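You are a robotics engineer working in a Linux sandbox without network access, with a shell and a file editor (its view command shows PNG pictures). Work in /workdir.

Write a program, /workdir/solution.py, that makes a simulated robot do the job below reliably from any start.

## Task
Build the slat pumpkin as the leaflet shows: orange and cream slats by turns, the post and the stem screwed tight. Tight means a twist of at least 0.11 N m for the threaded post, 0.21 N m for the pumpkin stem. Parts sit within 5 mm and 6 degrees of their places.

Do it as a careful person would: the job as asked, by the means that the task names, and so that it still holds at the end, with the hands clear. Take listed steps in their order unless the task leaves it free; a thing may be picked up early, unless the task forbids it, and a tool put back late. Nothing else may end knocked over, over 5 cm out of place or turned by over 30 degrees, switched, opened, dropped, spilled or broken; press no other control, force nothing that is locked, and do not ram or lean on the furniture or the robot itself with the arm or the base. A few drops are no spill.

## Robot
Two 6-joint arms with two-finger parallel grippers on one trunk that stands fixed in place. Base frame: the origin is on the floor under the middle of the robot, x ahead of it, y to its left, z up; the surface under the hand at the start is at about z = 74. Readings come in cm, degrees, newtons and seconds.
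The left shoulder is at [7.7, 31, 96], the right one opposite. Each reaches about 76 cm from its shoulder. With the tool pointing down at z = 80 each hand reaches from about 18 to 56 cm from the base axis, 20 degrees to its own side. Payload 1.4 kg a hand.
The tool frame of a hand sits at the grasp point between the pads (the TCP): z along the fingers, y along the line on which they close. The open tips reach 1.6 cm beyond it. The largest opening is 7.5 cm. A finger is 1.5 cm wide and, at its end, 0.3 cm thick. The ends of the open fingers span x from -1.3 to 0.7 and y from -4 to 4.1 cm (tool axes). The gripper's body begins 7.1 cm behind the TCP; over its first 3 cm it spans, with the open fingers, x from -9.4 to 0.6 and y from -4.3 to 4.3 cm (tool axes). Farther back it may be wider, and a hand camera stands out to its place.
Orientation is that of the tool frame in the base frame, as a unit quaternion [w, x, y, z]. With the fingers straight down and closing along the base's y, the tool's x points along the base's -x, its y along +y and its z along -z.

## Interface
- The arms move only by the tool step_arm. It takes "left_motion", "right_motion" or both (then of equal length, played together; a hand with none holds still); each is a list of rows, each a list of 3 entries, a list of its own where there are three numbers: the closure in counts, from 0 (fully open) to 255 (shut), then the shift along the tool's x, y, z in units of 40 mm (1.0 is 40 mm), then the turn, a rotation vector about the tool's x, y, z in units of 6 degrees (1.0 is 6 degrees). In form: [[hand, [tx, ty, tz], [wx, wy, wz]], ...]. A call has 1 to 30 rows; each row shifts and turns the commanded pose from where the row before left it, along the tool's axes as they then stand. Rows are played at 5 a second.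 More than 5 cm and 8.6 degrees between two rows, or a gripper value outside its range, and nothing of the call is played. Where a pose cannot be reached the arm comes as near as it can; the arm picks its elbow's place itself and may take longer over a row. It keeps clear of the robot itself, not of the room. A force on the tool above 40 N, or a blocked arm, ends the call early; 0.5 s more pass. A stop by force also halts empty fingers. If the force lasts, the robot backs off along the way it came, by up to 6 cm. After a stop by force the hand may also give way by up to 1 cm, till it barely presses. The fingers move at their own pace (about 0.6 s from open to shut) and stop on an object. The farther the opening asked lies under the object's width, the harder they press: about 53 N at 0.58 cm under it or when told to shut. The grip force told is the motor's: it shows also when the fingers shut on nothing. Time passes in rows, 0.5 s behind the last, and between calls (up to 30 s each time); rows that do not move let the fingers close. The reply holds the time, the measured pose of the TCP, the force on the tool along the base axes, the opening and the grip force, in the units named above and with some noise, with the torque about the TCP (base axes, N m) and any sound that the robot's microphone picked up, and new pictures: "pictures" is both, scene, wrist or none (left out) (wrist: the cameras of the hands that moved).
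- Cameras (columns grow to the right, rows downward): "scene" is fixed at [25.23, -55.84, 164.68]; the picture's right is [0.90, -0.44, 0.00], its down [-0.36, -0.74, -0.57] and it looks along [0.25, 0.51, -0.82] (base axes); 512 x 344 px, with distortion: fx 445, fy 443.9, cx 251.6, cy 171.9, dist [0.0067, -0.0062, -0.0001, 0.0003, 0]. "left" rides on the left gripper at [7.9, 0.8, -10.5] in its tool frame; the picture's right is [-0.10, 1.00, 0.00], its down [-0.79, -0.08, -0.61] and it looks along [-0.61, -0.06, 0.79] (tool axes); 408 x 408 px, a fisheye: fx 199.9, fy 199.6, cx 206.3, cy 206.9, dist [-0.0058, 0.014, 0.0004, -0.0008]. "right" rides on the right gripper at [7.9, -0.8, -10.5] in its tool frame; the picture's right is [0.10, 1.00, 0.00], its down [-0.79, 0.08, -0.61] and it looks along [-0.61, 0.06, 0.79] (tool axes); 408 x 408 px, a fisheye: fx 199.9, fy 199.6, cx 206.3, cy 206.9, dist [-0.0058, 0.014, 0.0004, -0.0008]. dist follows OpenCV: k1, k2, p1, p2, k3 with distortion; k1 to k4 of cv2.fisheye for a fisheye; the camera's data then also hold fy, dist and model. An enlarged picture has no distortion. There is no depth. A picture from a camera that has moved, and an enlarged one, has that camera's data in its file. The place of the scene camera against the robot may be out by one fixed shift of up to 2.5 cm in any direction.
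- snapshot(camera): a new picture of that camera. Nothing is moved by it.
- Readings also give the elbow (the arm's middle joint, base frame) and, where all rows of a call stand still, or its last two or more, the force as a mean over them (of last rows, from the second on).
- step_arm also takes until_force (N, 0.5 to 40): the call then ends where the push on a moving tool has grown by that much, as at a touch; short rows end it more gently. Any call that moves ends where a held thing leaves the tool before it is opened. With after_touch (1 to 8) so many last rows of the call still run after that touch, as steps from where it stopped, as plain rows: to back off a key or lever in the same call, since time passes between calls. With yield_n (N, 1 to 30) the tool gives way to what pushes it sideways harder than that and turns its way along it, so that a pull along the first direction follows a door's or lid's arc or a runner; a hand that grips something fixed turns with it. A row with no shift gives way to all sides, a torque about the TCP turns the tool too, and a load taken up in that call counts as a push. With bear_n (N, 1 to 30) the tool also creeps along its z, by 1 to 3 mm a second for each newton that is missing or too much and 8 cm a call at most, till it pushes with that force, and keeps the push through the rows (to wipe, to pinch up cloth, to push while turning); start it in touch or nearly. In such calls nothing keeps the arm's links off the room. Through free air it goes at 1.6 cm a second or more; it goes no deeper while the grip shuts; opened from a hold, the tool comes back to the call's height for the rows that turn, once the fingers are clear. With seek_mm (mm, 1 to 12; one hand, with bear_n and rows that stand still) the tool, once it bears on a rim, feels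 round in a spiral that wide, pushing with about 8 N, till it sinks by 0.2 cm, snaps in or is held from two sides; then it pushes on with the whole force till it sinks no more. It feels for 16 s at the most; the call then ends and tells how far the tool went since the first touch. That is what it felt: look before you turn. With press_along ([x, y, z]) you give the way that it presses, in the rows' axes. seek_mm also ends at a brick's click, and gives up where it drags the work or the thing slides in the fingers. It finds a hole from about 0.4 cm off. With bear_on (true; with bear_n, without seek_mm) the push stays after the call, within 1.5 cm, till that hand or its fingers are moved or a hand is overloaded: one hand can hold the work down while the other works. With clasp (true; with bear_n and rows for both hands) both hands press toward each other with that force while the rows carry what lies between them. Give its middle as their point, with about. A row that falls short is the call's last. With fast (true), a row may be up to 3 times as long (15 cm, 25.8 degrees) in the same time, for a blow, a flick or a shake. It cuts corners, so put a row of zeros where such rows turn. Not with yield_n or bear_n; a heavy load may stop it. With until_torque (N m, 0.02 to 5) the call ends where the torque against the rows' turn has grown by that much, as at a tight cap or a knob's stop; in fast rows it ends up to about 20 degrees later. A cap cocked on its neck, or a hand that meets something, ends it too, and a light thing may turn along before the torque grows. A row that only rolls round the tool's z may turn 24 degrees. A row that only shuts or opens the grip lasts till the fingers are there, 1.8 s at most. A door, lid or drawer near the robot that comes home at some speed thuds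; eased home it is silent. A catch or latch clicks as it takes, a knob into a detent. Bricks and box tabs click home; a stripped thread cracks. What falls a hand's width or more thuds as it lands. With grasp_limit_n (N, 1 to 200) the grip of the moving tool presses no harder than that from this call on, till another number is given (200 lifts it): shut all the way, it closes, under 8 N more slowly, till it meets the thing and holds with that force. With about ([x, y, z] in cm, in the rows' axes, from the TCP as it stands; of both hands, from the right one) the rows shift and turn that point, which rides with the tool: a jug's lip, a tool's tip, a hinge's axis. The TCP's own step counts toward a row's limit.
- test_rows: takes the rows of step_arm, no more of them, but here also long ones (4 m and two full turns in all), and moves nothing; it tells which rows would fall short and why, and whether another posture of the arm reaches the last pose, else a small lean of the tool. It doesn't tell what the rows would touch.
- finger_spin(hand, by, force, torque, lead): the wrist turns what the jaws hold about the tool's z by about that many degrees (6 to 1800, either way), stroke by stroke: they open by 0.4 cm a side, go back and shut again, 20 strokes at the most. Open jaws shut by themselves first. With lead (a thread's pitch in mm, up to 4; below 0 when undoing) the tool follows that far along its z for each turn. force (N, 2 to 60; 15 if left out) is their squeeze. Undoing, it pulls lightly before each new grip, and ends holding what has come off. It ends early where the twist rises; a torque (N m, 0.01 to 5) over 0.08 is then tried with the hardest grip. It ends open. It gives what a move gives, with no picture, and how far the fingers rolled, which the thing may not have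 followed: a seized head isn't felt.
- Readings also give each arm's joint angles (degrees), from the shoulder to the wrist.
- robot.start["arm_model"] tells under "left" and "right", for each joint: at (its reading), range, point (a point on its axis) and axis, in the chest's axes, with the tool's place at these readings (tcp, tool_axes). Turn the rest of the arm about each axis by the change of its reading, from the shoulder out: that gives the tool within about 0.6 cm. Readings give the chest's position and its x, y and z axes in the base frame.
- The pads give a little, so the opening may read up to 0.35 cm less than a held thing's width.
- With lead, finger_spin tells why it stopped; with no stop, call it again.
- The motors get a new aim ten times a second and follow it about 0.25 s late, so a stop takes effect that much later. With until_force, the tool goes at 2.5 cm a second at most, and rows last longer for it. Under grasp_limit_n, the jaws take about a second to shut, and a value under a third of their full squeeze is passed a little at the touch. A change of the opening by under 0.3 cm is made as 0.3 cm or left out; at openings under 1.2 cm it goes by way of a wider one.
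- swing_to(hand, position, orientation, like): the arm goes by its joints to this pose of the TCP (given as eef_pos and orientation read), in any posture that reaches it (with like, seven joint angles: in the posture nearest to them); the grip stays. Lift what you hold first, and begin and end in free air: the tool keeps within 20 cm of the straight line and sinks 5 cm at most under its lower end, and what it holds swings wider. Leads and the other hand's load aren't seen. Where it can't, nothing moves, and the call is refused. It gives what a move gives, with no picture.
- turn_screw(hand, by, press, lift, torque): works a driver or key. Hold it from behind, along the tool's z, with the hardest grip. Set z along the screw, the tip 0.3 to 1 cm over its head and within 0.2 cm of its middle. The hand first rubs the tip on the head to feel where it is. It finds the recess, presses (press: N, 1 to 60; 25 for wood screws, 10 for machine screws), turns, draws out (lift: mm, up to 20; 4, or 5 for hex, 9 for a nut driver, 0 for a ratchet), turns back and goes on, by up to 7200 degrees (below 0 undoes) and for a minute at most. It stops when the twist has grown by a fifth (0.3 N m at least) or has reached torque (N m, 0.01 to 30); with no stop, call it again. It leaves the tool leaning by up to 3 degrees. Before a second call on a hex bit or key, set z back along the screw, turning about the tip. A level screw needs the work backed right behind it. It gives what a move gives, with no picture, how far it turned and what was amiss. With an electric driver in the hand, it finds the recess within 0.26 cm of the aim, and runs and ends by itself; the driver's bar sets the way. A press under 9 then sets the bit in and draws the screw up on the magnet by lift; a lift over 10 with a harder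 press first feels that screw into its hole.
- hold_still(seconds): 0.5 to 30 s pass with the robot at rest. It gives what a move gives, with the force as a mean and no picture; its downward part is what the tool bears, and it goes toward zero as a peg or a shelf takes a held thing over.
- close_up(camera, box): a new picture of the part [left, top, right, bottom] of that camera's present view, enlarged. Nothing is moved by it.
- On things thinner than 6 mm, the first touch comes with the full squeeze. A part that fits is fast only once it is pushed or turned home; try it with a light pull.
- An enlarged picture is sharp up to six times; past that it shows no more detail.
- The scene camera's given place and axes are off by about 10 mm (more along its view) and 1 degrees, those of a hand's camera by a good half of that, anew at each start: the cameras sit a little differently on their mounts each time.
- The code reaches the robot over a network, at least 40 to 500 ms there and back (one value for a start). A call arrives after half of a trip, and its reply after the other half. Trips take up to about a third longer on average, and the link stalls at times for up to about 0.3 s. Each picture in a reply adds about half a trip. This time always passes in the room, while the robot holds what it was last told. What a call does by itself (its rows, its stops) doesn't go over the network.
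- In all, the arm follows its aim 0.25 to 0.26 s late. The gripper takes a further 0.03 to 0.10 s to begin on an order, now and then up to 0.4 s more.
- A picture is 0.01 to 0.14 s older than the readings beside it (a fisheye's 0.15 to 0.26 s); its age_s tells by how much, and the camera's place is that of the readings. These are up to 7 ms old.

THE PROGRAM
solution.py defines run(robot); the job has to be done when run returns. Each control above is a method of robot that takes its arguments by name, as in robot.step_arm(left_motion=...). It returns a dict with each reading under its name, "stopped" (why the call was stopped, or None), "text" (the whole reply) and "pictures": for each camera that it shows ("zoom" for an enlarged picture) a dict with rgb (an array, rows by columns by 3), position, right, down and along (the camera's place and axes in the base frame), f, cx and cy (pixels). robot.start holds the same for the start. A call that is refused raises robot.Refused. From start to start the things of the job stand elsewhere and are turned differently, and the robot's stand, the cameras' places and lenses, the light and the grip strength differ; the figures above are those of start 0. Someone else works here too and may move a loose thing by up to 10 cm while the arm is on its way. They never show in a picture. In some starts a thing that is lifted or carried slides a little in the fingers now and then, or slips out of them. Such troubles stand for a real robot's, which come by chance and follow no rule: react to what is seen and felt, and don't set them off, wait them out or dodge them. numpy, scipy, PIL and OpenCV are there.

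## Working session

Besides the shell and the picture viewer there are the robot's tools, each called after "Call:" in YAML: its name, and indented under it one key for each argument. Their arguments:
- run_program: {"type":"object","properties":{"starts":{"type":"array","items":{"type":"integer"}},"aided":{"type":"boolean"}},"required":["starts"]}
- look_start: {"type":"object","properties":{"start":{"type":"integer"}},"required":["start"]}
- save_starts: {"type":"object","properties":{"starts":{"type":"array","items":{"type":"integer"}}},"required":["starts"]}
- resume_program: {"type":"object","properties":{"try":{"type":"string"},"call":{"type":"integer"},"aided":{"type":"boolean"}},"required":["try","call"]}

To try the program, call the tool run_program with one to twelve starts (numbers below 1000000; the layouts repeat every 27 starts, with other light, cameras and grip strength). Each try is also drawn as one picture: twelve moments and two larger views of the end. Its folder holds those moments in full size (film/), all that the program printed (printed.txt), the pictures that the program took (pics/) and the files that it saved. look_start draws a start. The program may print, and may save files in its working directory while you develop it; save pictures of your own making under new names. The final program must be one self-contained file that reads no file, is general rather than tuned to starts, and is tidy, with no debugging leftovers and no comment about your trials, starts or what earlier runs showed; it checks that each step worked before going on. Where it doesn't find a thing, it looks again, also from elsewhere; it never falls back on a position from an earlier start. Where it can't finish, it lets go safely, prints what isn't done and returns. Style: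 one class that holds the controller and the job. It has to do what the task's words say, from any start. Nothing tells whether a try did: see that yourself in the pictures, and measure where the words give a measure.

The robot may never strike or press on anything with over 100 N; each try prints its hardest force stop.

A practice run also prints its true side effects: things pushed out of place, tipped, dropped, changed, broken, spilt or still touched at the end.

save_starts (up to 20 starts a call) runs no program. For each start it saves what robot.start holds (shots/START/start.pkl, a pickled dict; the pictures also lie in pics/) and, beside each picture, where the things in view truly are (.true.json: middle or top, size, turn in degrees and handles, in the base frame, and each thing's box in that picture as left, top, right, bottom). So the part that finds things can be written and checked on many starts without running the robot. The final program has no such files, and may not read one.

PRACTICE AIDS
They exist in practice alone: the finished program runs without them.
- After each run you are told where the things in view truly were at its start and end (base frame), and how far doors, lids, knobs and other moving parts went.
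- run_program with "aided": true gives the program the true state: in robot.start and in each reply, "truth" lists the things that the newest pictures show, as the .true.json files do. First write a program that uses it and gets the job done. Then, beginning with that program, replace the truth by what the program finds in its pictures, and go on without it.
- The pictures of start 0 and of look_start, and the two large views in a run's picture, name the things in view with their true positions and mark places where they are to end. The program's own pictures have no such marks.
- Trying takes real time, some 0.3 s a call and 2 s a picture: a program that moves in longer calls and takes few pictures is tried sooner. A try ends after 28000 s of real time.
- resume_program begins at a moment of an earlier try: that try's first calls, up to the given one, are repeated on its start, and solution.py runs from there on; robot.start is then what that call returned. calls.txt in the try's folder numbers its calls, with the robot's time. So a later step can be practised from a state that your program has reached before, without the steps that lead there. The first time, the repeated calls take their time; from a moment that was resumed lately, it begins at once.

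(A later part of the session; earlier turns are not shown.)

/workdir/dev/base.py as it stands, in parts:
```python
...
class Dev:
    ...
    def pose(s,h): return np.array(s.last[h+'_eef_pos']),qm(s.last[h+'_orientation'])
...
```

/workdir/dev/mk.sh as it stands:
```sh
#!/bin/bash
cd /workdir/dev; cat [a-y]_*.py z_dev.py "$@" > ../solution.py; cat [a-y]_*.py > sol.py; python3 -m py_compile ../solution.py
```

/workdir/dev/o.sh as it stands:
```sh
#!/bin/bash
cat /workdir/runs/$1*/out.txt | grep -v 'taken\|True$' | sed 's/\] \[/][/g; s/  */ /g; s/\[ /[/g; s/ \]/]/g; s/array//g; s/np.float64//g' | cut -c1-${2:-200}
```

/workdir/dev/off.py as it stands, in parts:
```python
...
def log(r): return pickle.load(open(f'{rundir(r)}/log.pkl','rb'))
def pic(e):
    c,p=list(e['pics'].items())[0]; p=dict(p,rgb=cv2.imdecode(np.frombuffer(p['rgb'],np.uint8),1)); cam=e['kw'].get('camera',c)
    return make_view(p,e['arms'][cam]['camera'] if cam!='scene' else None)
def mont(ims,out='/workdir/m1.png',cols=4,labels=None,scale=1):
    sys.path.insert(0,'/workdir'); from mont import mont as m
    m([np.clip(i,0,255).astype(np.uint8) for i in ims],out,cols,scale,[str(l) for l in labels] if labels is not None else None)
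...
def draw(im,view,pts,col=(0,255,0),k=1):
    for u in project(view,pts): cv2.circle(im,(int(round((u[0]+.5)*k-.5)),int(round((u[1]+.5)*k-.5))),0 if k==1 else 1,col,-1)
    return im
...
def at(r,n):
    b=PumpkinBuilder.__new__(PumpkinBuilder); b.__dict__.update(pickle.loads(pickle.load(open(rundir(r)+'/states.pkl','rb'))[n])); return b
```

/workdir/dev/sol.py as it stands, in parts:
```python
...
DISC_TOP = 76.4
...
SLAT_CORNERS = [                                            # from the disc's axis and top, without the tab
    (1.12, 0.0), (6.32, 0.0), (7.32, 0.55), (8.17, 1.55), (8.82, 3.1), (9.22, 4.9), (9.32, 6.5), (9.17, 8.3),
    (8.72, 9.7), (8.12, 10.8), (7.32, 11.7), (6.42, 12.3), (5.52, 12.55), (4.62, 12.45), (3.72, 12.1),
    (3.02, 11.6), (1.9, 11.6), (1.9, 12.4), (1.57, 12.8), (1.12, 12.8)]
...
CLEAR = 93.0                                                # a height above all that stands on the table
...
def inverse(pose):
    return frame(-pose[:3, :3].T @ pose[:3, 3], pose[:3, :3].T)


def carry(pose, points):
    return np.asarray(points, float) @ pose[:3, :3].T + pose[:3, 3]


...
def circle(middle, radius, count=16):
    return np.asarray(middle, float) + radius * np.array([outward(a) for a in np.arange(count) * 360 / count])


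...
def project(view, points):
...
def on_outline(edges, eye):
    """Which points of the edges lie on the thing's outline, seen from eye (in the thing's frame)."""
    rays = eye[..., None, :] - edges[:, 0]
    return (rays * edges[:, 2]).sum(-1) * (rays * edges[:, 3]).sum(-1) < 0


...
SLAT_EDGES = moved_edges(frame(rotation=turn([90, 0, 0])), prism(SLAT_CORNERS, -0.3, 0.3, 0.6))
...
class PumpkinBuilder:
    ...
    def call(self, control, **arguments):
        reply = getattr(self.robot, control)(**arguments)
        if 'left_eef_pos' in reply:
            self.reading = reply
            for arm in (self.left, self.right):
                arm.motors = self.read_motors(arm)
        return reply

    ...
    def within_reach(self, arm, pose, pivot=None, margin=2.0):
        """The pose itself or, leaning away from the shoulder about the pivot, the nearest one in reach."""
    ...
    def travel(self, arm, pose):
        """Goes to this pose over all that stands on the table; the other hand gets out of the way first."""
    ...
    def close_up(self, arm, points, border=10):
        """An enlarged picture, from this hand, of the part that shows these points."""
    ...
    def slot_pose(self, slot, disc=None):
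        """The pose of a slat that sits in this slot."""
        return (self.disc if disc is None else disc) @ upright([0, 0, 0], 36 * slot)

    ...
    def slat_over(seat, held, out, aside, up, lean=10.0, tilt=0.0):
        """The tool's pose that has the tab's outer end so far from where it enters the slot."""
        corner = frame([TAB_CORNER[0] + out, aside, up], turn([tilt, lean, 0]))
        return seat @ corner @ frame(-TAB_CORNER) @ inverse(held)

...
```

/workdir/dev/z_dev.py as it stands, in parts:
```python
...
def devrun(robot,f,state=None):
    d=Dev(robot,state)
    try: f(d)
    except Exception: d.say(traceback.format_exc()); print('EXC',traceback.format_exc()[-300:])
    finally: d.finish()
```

View /workdir/m1.png

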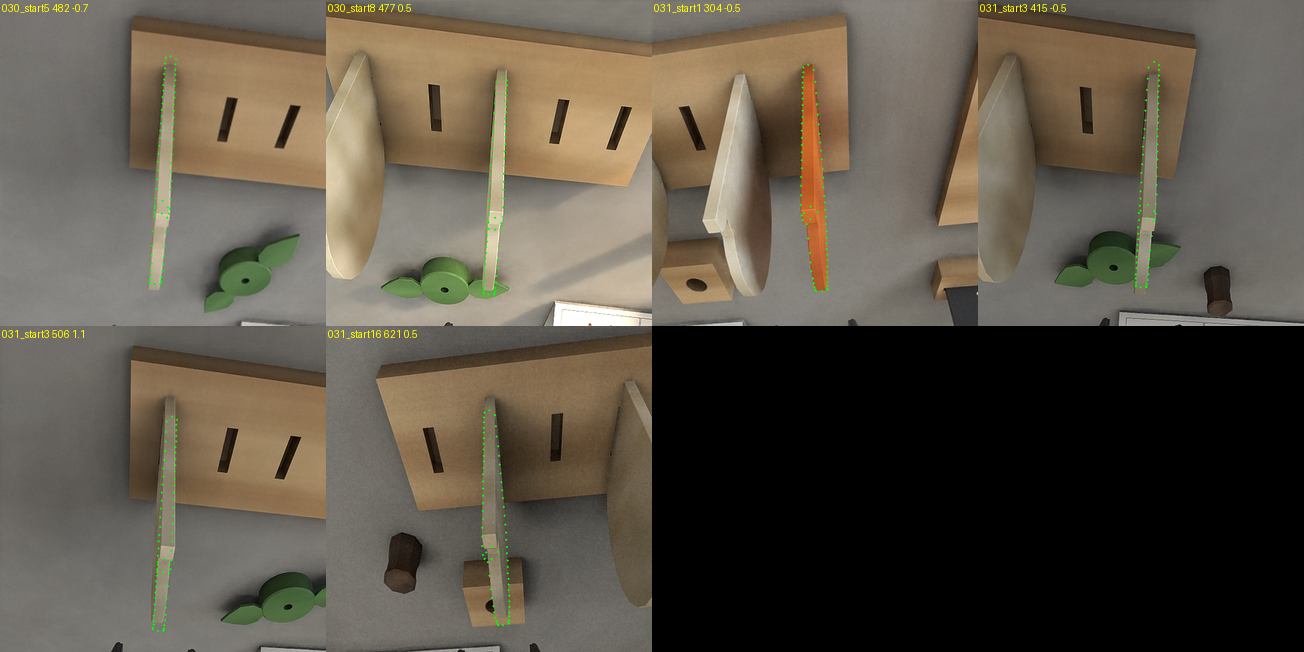

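```bash
cd /workdir/dev && cat > e25.py <<'EOF'
def job(d):
    arm=d.busy; held=d.held
    for k in range(2):
        hand=d.hand(arm)
        d.close_up(arm, carry(hand @ held, SLAT_EDGES[:,0]), 10)
        d.close_up(arm, carry(hand @ held, [[x,y,z] for x,z in ((1.12,11.5),(5.5,13.6)) for y in (-1,1)]), 6)
        d.close_up(arm, carry(hand @ held, [[x, y, 0] for x in (-1.5, 3.8) for y in (-2, 2)]), 6)
        d.call('snapshot',camera=arm.name)
        if k==0: d.travel(arm, d.within_reach(arm, d.slat_over(d.slot_pose(9), held, 3.0, 0, CLEAR-DISC_TOP)))
def run(robot): devrun(robot,job,('031_start16',443))
EOF
./mk.sh e25.py
```

```text
(no output)
```

Call:
resume_program:
  try: "031_start16"
  call: 443
  aided: true

```text
start 16: the program ran to its end; ended at 712 s after 9 calls; force stops 0; side effects: pk slat2 is still touched; picture: runs/032_start16/film.png
truly, at the start (base frame, cm): slotted disc middle [51.2, 4.4, 75.8], turned 180.0 degrees; orange pumpkin slat middle [50.5, 38.7, 81.7], turned 0.0 degrees; cream pumpkin slat middle [50.5, 34.6, 81.7], turned 0.0 degrees; orange pumpkin slat middle [50.5, -16.4, 81.7], turned 0.0 degrees; cream pumpkin slat middle [50.5, 26.4, 81.7], turned 0.0 degrees; orange pumpkin slat middle [50.5, 30.5, 81.7], turned 0.0 degrees; cream pumpkin slat middle [50.5, -12.3, 81.7], turned 0.0 degrees; orange pumpkin slat middle [50.5, 22.3, 81.7], turned 0.0 degrees; cream pumpkin slat middle [50.5, -28.7, 81.7], turned 0.0 degrees; orange pumpkin slat middle [50.5, -24.6, 81.7], turned 0.0 degrees; cream pumpkin slat middle [50.5, -20.5, 81.7], turned 0.0 degrees; leaf cap middle [65.4, -4.0, 75.1], turned -110.0 degrees; threaded post middle [62.5, 25.0, 82.2], turned -90.0 degrees; pumpkin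 stem middle [57.5, 17.2, 76.4], turned 177.0 degrees; cone pick middle [22.5, -61.5, 78.1], turned -90.0 degrees; rose pick middle [30.8, -61.4, 77.0], turned -90.0 degrees
truly, at the end (base frame, cm): slotted disc middle [32.3, 0.0, 75.8], turned -162.0 degrees; orange pumpkin slat middle [35.4, 4.2, 82.1], turned 53.0 degrees; cream pumpkin slat middle [50.5, 34.6, 81.7], turned 0.0 degrees; orange pumpkin slat middle [42.4, -2.6, 99.1], turned -19.0 degrees; cream pumpkin slat middle [50.5, 26.4, 81.7], turned 0.0 degrees; orange pumpkin slat middle [32.2, -5.2, 82.1], turned -90.0 degrees; cream pumpkin slat middle [50.5, -12.3, 81.7], turned 0.0 degrees; orange pumpkin slat middle [27.3, -1.6, 82.1], turned -162.0 degrees; cream pumpkin slat middle [50.5, -28.7, 81.7], turned 0.0 degrees; orange pumpkin slat middle [50.5, -24.6, 81.7], turned 0.0 degrees; cream pumpkin slat middle [50.5, -20.5, 81.7], turned 0.0 degrees; leaf cap middle [65.4, -4.0, 75.1], turned -110.0 degrees; threaded post middle [32.3, 0.0, 84.1], turned -46.0 degrees; pumpkin stem middle [57.5, 17.2, 76.4], turned 177.0 degrees; bow tie joiner middle [45.5, 51.9, 75.6], turned -90.0 degrees; bow tie joiner middle [45.5, 58.3, 75.6], turned -90.0 degrees
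```

```bash
cd /workdir/dev && python3 - <<'EOF'
from off import *
L=log('032_start16'); held=at('031_start16',443).held; ims=[]
for e in L:
    if e['pics']:
        v=pic(e); H=e['arms']['right']['hand']
        im=np.clip(v.rgb*1.3,0,255).astype(np.uint8)
        draw(im,v,carry(H@held,[[x,y,z] for x,z in SLAT_CORNERS[9:]+SLAT_CORNERS[:1] for y in (-.3,.3)]),k=1)
        for u in project(v,carry(H@held,[[x,y,z] for x,z in SLAT_CORNERS[9:]+SLAT_CORNERS[:1] for y in (-.3,.3)])): cv2.circle(im,(int(u[0]),int(u[1])),2,(0,255,255),-1)
        ims.append(im)
mont(ims,cols=4,scale=0.8)
EOF
```

```text
(no output)
```

View /workdir/m1.png

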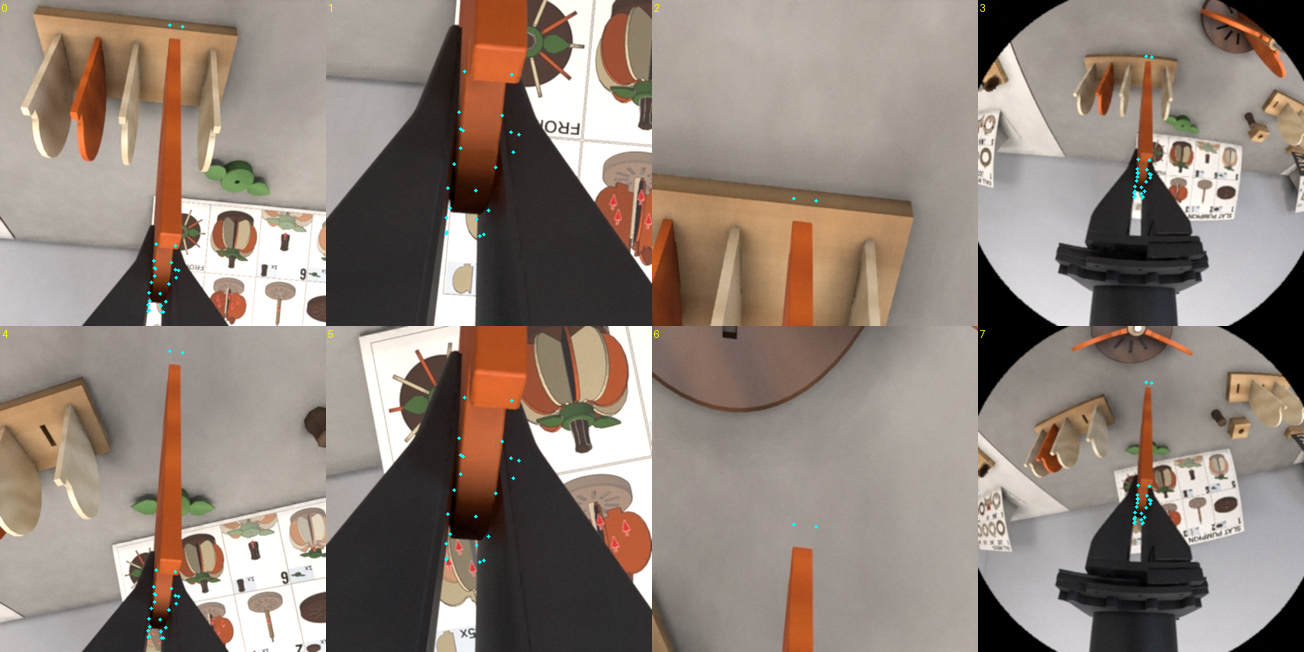

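```bash
cd /workdir/dev && ./o.sh 031_start12 170 | sed 's/^\[\([0-9]*\) [0-9]*\]/\1/' | awk '/STEP the leaf/{p=1} p' | grep -v 'File\|~\|^ ' | cut -c1-150 | head -60
```

```text
661 STEP the leaf cap
667 part cap (([63.12, -3.55, 73.76]), ([0.16, 0.28, 116.3]))
670 part cap (([62.98, -3.16, 73.75]), ([0.12, 0.22, 116.2]))
678 part cap (([61.75, -4.25, 73.73]), ([0.14, 0.26, 107.17]))
681 part cap (([61.7 , -4.05, 73.77]), ([0.08, 0.24, 106.76]))
689 part cap (([62.02, -4.13, 73.69]), ([0.05, 0.33, 103.41]))
692 part cap (([61.97, -3.91, 73.78]), ([0.11, 0.23, 103.2]))
700 part cap (([59.5 , -5.33, 73.7]), ([0.07, 0.36, 101.75]))
703 part cap (([59.41, -5.16, 73.79]), ([0.06, 0.27, 101.76]))
711 part cap (([57.64, -6.36, 73.71]), ([0.12, 0.3 , 107.84]))
715 part cap (([57.57, -6.06, 73.92]), ([-0.02, 0.18, 108.08]))
720 GRIP cap left -55 40 5.28 [0. 0. 0.05]
726 held cap True [-0.03 0.03 0.02][0.04 0.07 0.09]
726 top (([28.44, -0.1 , 91.91]), ([-0.06, 0.07, 20.53]))
726 mate miss [-0.02 -0.14 2.06] mid [-0.02 -0.16] lean [0.19 -0.64] T [0. -0.2] 1 92.7
728 peck [28.84 -0.51 90.91] aimed [28.44 -0.1 90.91]
729 held cap True [-0. -0. -0.][0.2 0.03 0.17]
729 top (([28.36, -0.18, 91.87]), ([0.08, 0.23, 20.31]))
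729 mate miss [0.49 -0.33 0.04] mid [0.47 -0.31] lean [-0.99 1.1] T [0.5 -0.3] 2 90.6
731 peck [28.31 -0.11 90.1] aimed [28.04 0.15 90.87]
732 held cap True [0.01 0.01 0.01][0.12 -0.1 -0.11]
732 top (([28.38, -0.19, 91.93]), ([-0.03, 0.16, 20.45]))
732 mate miss [-0.09 0.09 -0.81] mid [-0.1 0.1] lean [-0.56 0.49] T [0. 0.1] 1 89.8
732 ONSTUD cap
739 top (([28.47, -0.09, 91.71]), ([-0.26, -0.12, 128.25]))
740 T slotted disc [28.5, -0.2, 75.8] 56.0 0 [74.0, 77.6] {}
740 T threaded post [28.5, -0.2, 84.1] -7.0 0 [76.4, 91.7] {}
740 STEP the stem
743 part stem (([63.23, 14.74, 73.83]), ([0.18, -0.09, 7.6]))
746 part stem (([63.14, 14.6 , 73.82]), ([0.21, -0.14, 8.03]))
751 GRIP stem left -15 28 2.6 [0.08 -0. 0.26]
756 held stem True [-0.22 0.02 0.09][0.2 0.09 -0.5]
756 top (([28.53, -0.06, 91.78]), ([0.05, 0.24, 128.14]))
756 mate miss [-0.33 0.06 1.41] mid [-0.32 0.04] lean [0.27 -0.44] T [0. 0.] 0 93.0
758 peck [28.41 -0.06 91.85] aimed [28.53 -0.06 91.78]
759 held stem True [0.13 -0.01 -0.03][0.22 0.01 0.31]
759 top (([28.55, -0.08, 91.74]), ([0.08, 0.29, 127.99]))
759 mate miss [-0.01 0.02 0.07] mid [-0.02 0.02] lean [-0.24 0.05] T [0.2 0.] 1 91.7
761 peck [28.61 -0.02 91.81] aimed [28.65 -0.09 91.74]
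762 held stem True [-0.08 0.01 0.01][0.18 0.17 -0.46]
762 top (([28.52, -0.11, 91.73]), ([0.15, 0.3 , 127.95]))
762 mate miss [0.02 0.1 0.08] mid [0.01 0.1] lean [-0.27 -0.02] T [0.3 0.] 1 91.7
764 peck [28.55 -0.06 91.84] aimed [28.56 -0.16 91.73]
765 held stem True [0.07 0. -0.02][0.19 0.1 -0.24]
765 top (([28.5 , -0.14, 91.75]), ([0.01, 0.27, 127.91]))
765 mate miss [0.13 0.09 0.07] mid [0.12 0.08] lean [-0.28 -0.22] T [0.4 0.] 1 91.7
767 peck [28.7 -0.32 91.83] aimed [28.75 -0.24 91.75]
768 held stem True [-0.01 0. -0.][0.12 0.15 -0.11]
768 top (([28.54, -0.11, 91.76]), ([0.09, 0.31, 128.01]))
768 mate miss [0.15 -0.21 0.06] mid [0.15 -0.2] lean [-0.02 0.22] T [0.4 -0.3] 1 91.7
770 peck [28.18 -0.24 91.82] aimed [28.35 -0.06 91.76]
771 held stem True [0.03 -0. -0.01][0.05 0.13 1.01]
771 top (([28.58, -0.11, 91.78]), ([0.16, 0.29, 128.15]))
771 mate miss [-0.38 -0.14 0.04] mid [-0.37 -0.12] lean [0.11 0.44] T [-0.2 -0.2] 1 91.7
773 peck [28.76 0.18 91.8] aimed [28.85 0.26 91.78]
774 held stem True [-0.05 0.02 0.03][0.2 0.18 -1.02]
774 top (([28.56, -0.1 , 91.75]), ([0.06, 0.26, 128.08]))
774 mate miss [0.15 0.29 0.07] mid [0.15 0.28] lean [0.06 -0.18] T [0.3 0.2] 1 91.7
776 peck [28.47 -0.41 91.84] aimed [28.54 -0.21 91.75]
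777 held stem True [-0.15 0.02 0.04][0.19 0.18 -0.4]
```

```bash
cd /workdir/dev && python3 - <<'EOF'
from off import *
ims=[]
for e in log('031_start12'):
    if e['n'] in (756,759):
        v=pic(e); k=2.4
        im=cv2.resize(np.clip(v.rgb*1.5,0,255).astype(np.uint8),None,fx=k,fy=k,interpolation=cv2.INTER_CUBIC)
        for (E,p),col in ((e['fit'],(0,255,0)),(e['fit2'],(0,255,255))):
            o=E[on_outline(E,carry(inverse(p),v.pose[:3,3]))]
            draw(im,v,carry(p,o[:,0]),col,k)
        c=project(v,carry(e['fit2'][1],[0,0,0.5]))*k
        ims.append(cv2.getRectSubPix(im,(640,640),(float(c[0]),float(c[1]))))
mont(ims,cols=2)
EOF
./o.sh 031_start12 170 | grep 'mate miss' | tail -12 | cut -c1-120; for r in 031_start1 031_start19 030_start2 030_start5 030_start8; do ./o.sh $r 170 | awk '/STEP the stem/{p=1} p' | grep 'mate miss' | cut -c1-120; echo; done
```

```text
[777 1244] mate miss [-0.3 -0.32 0.12] mid [-0.3 -0.3] lean [0.12 0.56] T [0. -0.4] 2 91.7
[780 1248] mate miss [-0.05 0.19 0.03] mid [-0.04 0.2] lean [0.29 0.19] T [0.1 0.1] 2 91.6
[783 1251] mate miss [0.1 -0.12 0.1] mid [0.06 -0.11] lean [-1.15 0.26] T [0.3 -0.2] 2 91.7
[786 1255] mate miss [-0.05 0.05 0.1] mid [-0.06 0.06] lean [-0.21 0.17] T [0.3 0.] 2 91.6
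[789 1259] mate miss [0.13 0.06 0.07] mid [0.13 0.06] lean [-0.04 -0.03] T [0.4 0.] 2 91.7
[792 1263] mate miss [-0.18 0.16 0.09] mid [-0.18 0.16] lean [0.2 0.12] T [0.2 0.2] 2 91.6
[795 1267] mate miss [0.22 -0.08 0.11] mid [0.22 -0.06] lean [0.05 0.34] T [0.6 0.] 2 91.6
[798 1270] mate miss [-0.03 0.06 0.09] mid [-0.05 0.06] lean [-0.56 0.01] T [0.2 0.1] 2 91.6
[801 1274] mate miss [0.22 0.18 0.06] mid [0.2 0.18] lean [-0.36 -0.08] T [0.4 0.2] 2 91.6
[804 1278] mate miss [-0.18 -0.24 0.1] mid [-0.19 -0.24] lean [-0.2 0.08] T [0.1 -0.2] 2 91.6
[807 1282] mate miss [-0.2 0.28 0.09] mid [-0.21 0.28] lean [-0.22 -0.01] T [0.1 0.3] 3 91.6
[810 1286] mate miss [0.29 -0.29 0.08] mid [0.28 -0.28] lean [-0.25 0.24] T [0.5 -0.3] 3 91.6
[635 1065] mate miss [-0.24 -0.31 0.89] mid [-0.24 -0.32] lean [-0.09 -0.29] T [-0.1 -0.3] 2 92.5
[638 1069] mate miss [0.27 -0.06 0.06] mid [0.24 -0.06] lean [-0.59 0.03] T [0.2 0.] 2 91.6
[641 1074] mate miss [-0.07 0.01 -0.03] mid [-0.09 0.02] lean [-0.58 0.3] T [-0.1 0.] 2 91.6
[644 1078] mate miss [-0.07 -0.08 0.04] mid [-0.11 -0.08] lean [-0.84 0.04] T [-0.1 -0.1] 2 91.7
[647 1082] mate miss [0.04 0.05 -0.6] mid [0.04 0.05] lean [0.1 0.17] T [0.1 0.1] 1 91.1
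[83 144] mate miss [-0.36 -0.04 0.78] mid [-0.66 -0.18] lean [-2.23 -1.07] T [-0.3 -0.2] 1 78.1
[86 149] mate miss [-0.04 -0.28 0.05] mid [0.12 -0.27] lean [1.18 0.06] T [0.2 -0.3] 1 77.6
[89 153] mate miss [-0.45 0.01 0.12] mid [-0.22 0.05] lean [1.76 0.32] T [0. 0.] 0 77.0
[92 158] mate miss [-0.56 -0.02 0.27] mid [-0.34 -0.02] lean [1.67 -0.05] T [0. 0.] 0 76.9
[95 162] mate miss [0.6 -1.04 -0.95] mid [0.25 -1.07] lean [-2.63 -0.21] T [0.4 -1.1] 2 76.4
[99 168] mate miss [-0.71 -0.21 0.63] mid [-0.48 -0.15] lean [1.74 0.48] T [-0.3 -0.2] 1 77.6
[102 172] mate miss [0.5 0.12 0.12] mid [0.28 0.13] lean [-1.65 0.04] T [0.8 0.1] 2 77.6
[105 176] mate miss [-0.94 -0.16 0.17] mid [-0.99 -0.1] lean [-0.35 0.42] T [-0.5 -0.1] 3 77.6
[108 181] mate miss [-0.48 0.1 0.2] mid [-0.48 0.1] lean [0.05 -0.] T [0.1 0.1] 4 77.6
[111 185] mate miss [-0.03 0. -0.64] mid [-0.12 0.05] lean [-0.67 0.34] T [0.3 0.1] 2 77.1
[726 1174] mate miss [-0.02 -0.14 2.06] mid [-0.02 -0.16] lean [0.19 -0.64] T [0. -0.2] 1 92.7
[729 1177] mate miss [0.49 -0.33 0.04] mid [0.47 -0.31] lean [-0.99 1.1] T [0.5 -0.3] 2 90.6
[732 1182] mate miss [-0.09 0.09 -0.81] mid [-0.1 0.1] lean [-0.56 0.49] T [0. 0.1] 1 89.8
[756 1217] mate miss [-0.33 0.06 1.41] mid [-0.32 0.04] lean [0.27 -0.44] T [0. 0.] 0 93.0
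[759 1220] mate miss [-0.01 0.02 0.07] mid [-0.02 0.02] lean [-0.24 0.05] T [0.2 0.] 1 91.7
[762 1224] mate miss [0.02 0.1 0.08] mid [0.01 0.1] lean [-0.27 -0.02] T [0.3 0.] 1 91.7
[765 1228] mate miss [0.13 0.09 0.07] mid [0.12 0.08] lean [-0.28 -0.22] T [0.4 0.] 1 91.7
[768 1232] mate miss [0.15 -0.21 0.06] mid [0.15 -0.2] lean [-0.02 0.22] T [0.4 -0.3] 1 91.7
[771 1236] mate miss [-0.38 -0.14 0.04] mid [-0.37 -0.12] lean [0.11 0.44] T [-0.2 -0.2] 1 91.7
[774 1240] mate miss [0.15 0.29 0.07] mid [0.15 0.28] lean [0.06 -0.18] T [0.3 0.2] 1 91.7
[777 1244] mate miss [-0.3 -0.32 0.12] mid [-0.3 -0.3] lean [0.12 0.56] T [0. -0.4] 2 91.7
[780 1248] mate miss [-0.05 0.19 0.03] mid [-0.04 0.2] lean [0.29 0.19] T [0.1 0.1] 2 91.6
[783 1251] mate miss [0.1 -0.12 0.1] mid [0.06 -0.11] lean [-1.15 0.26] T [0.3 -0.2] 2 91.7
[786 1255] mate miss [-0.05 0.05 0.1] mid [-0.06 0.06] lean [-0.21 0.17] T [0.3 0.] 2 91.6
[789 1259] mate miss [0.13 0.06 0.07] mid [0.13 0.06] lean [-0.04 -0.03] T [0.4 0.] 2 91.7
[792 1263] mate miss [-0.18 0.16 0.09] mid [-0.18 0.16] lean [0.2 0.12] T [0.2 0.2] 2 91.6
[795 1267] mate miss [0.22 -0.08 0.11] mid [0.22 -0.06] lean [0.05 0.34] T [0.6 0.] 2 91.6
[798 1270] mate miss [-0.03 0.06 0.09] mid [-0.05 0.06] lean [-0.56 0.01] T [0.2 0.1] 2 91.6
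[801 1274] mate miss [0.22 0.18 0.06] mid [0.2 0.18] lean [-0.36 -0.08] T [0.4 0.2] 2 91.6
[804 1278] mate miss [-0.18 -0.24 0.1] mid [-0.19 -0.24] lean [-0.2 0.08] T [0.1 -0.2] 2 91.6
[807 1282] mate miss [-0.2 0.28 0.09] mid [-0.21 0.28] lean [-0.22 -0.01] T [0.1 0.3] 3 91.6
[810 1286] mate miss [0.29 -0.29 0.08] mid [0.28 -0.28] lean [-0.25 0.24] T [0.5 -0.3] 3 91.6
[100 167] mate miss [-0.38 0.17 1.17] mid [-0.44 0.03] lean [-0.48 -1.04] T [-0.3 0.] 1 78.8
[103 171] mate miss [-0.07 0.21 -0.08] mid [-0.12 0.17] lean [-0.32 -0.35] T [0. 0.2] 1 77.6
[106 175] mate miss [-0.3 0.01 -0.06] mid [-0.27 -0.02] lean [0.23 -0.27] T [-0.1 0.] 2 77.6
[109 179] mate miss [0.07 0.01 -0.81] mid [0.09 -0.03] lean [0.14 -0.35] T [0.1 -0.1] 1 77.0
[82 137] mate miss [0.03 0.27 0.74] mid [0.01 0.15] lean [-0.11 -0.94] T [0. 0.2] 1 78.5
[85 141] mate miss [-0.08 0.38 -0.17] mid [-0.13 0.31] lean [-0.41 -0.48] T [-0.2 0.4] 0 77.6
[88 145] mate miss [-0.08 -0.29 -0.14] mid [-0.18 -0.29] lean [-0.74 -0.04] T [-0.1 -0.2] 0 77.6
[91 150] mate miss [0.04 0.02 -0.7] mid [0.01 0.01] lean [-0.25 -0.06] T [0.1 0.] 0 77.0
[645 1000] mate miss [-0.23 -0.52 2.2] mid [-0.23 -0.51] lean [-0.04 0.35] T [-0.3 -0.5] 1 92.9
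[648 1004] mate miss [0. -0.14 -0.85] mid [-0. -0.14] lean [-0.32 0.35] T [0. -0.1] 1 89.9
[673 1042] mate miss [-0.05 0.01 1.17] mid [-0.05 -0.01] lean [0.13 -0.49] T [0.2 -0.1] 2 92.7
[676 1045] mate miss [0.14 -0.17 0.09] mid [0.1 -0.17] lean [-0.97 0.04] T [0.3 -0.2] 2 91.7
[679 1049] mate miss [-0.28 -0.03 -0.57] mid [-0.34 -0.02] lean [-1.37 0.26] T [0. -0.1] 1 91.1

[673 1042] mate miss [-0.05 0.01 1.17] mid [-0.05 -0.01] lean [0.13 -0.49] T [0.2 -0.1] 2 92.7
[676 1045] mate miss [0.14 -0.17 0.09] mid [0.1 -0.17] lean [-0.97 0.04] T [0.3 -0.2] 2 91.7
[679 1049] mate miss [-0.28 -0.03 -0.57] mid [-0.34 -0.02] lean [-1.37 0.26] T [0. -0.1] 1 91.1

[693 1147] mate miss [0.4 0.07 1.17] mid [0.19 0.04] lean [-4.94 -0.68] T [0.1 -0.1] 1 92.8
[696 1150] mate miss [-0.27 -0.06 0.02] mid [-0.24 -0.06] lean [0.76 -0.2] T [-0.1 -0.2] 4 91.6
[699 1154] mate miss [0.04 0.06 -0.59] mid [0.06 0.05] lean [0.46 -0.37] T [0.1 -0.1] 1 91.1

[636 1053] mate miss [-0.08 0.08 1.23] mid [-0.06 0.03] lean [0.36 -1.28] T [0.1 0.] 0 92.9
[639 1056] mate miss [0.09 0.17 -0.] mid [-0.02 0.15] lean [-2.85 -0.52] T [0.2 0.2] 1 91.7
[642 1060] mate miss [-0.05 0.06 -0.59] mid [-0.05 0.02] lean [0.11 -0.96] T [0.1 0.1] 1 91.2

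[736 1164] mate miss [-0.13 -0.08 1.17] mid [-0.06 -0.22] lean [1.82 -3.44] T [0. 0.1] 1 92.7
[739 1168] mate miss [-0.07 -0.09 -0.42] mid [-0.06 -0.04] lean [0.09 1.25] T [0. 0.2] 5 91.0
```

View /workdir/m1.png

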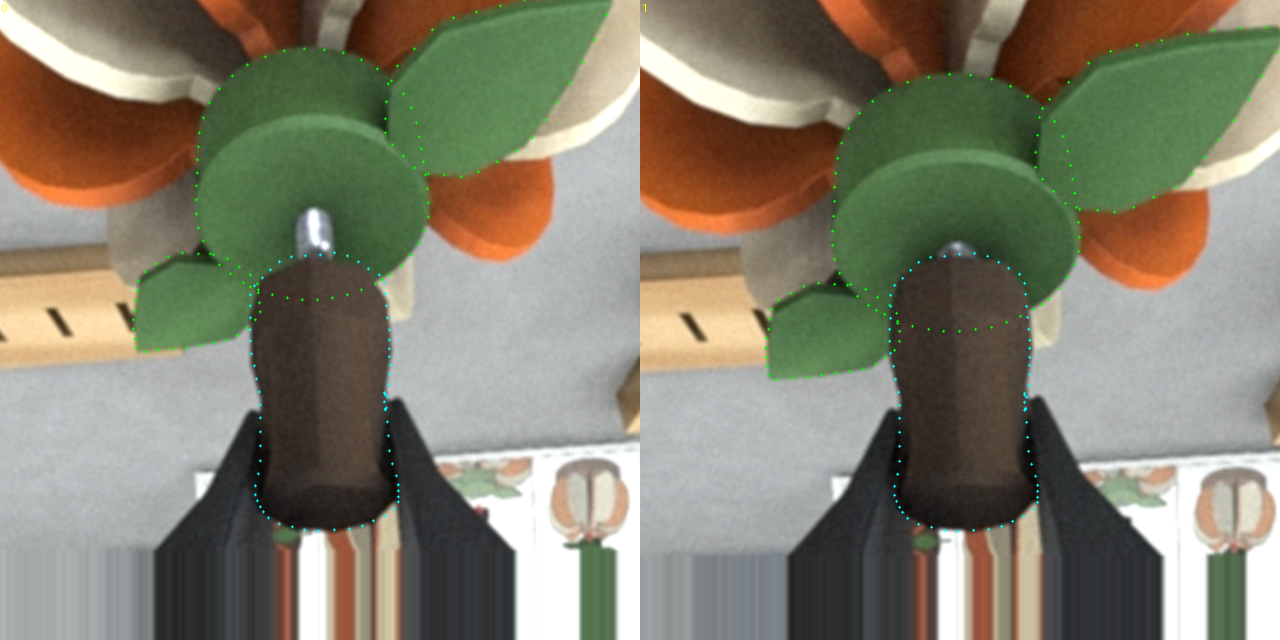

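```bash
cd /workdir/dev && ./o.sh 031_start12 170 | awk -F'[][ ]' '$2>=72 && $2<=112' | grep 'held\|GRIP\|peck' | cut -c1-110; python3 - <<'EOF'
from off import *
ims=[]
for e in log('031_start12'):
    if e['n'] in (83,89,111):
        v=pic(e); k=2.0
        im=cv2.resize(np.clip(v.rgb*1.2,0,255).astype(np.uint8),None,fx=k,fy=k,interpolation=cv2.INTER_CUBIC)
        E,p=e['fit2']; o=E[on_outline(E,carry(inverse(p),v.pose[:3,3]))]
        draw(im,v,carry(p,o[:,0]),(0,255,255),k)
        c=project(v,carry(p,[0,0,8]))*k
        ims.append(cv2.getRectSubPix(im,(420,816),(float(c[0]),408.0)))
mont(ims,cols=3)
EOF
```

```text
[78 134] GRIP post left -5 28 1.77 [-0.05 0. -0.04]
[83 144] held post True [-0.24 0.27 -0.52][1.36 -2.08 -0.14]
[85 149] peck [32.92 0.01 77.81] aimed [32.93 0.25 77.62]
[86 149] held post True [-0.07 -0. -0.15][0.07 1.72 0.01]
[88 153] peck [32.85 0.27 77.04] aimed [32.9 0.47 77.6]
[89 153] held post True [-0.4 0.01 0.73][0.04 1.98 -0.96]
[91 158] peck [32.75 0.84 77.68] aimed [32.94 0.42 77.66]
[92 158] held post True [-0.47 -0.16 0.15][-0.86 1.9 -0.97]
[94 162] peck [33.31 0.16 77.35] aimed [33.25 0.34 77.55]
[95 162] held post True [0.42 0. -0.68][0.11 -2.15 -0.32]
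[98 168] peck [32.74 1.13 77.81] aimed [32.87 1.34 77.62]
[99 168] held post True [-0.3 -0.01 0.39][-0.13 2. 0.9]
[101 172] peck [34.37 1.37 78.11] aimed [33.38 1.69 77.57]
[102 172] held post True [-0.77 0.08 -0.46][0.07 0.45 -0.36]
[104 176] peck [32.3 1.14 77.73] aimed [32.21 1.33 77.51]
[105 176] held post True [-0.08 0. 0.03][-0.2 0.15 0.12]
[107 181] peck [32.9 1.38 77.74] aimed [32.82 1.7 77.59]
[108 181] held post True [-0.19 0.01 0.][0.26 0.58 -0.57]
[110 185] peck [33.2 0.97 77.23] aimed [33.2 1.36 77.53]
[111 185] held post True [0.34 0.02 -0.08][0.08 -0.04 0.23]
```

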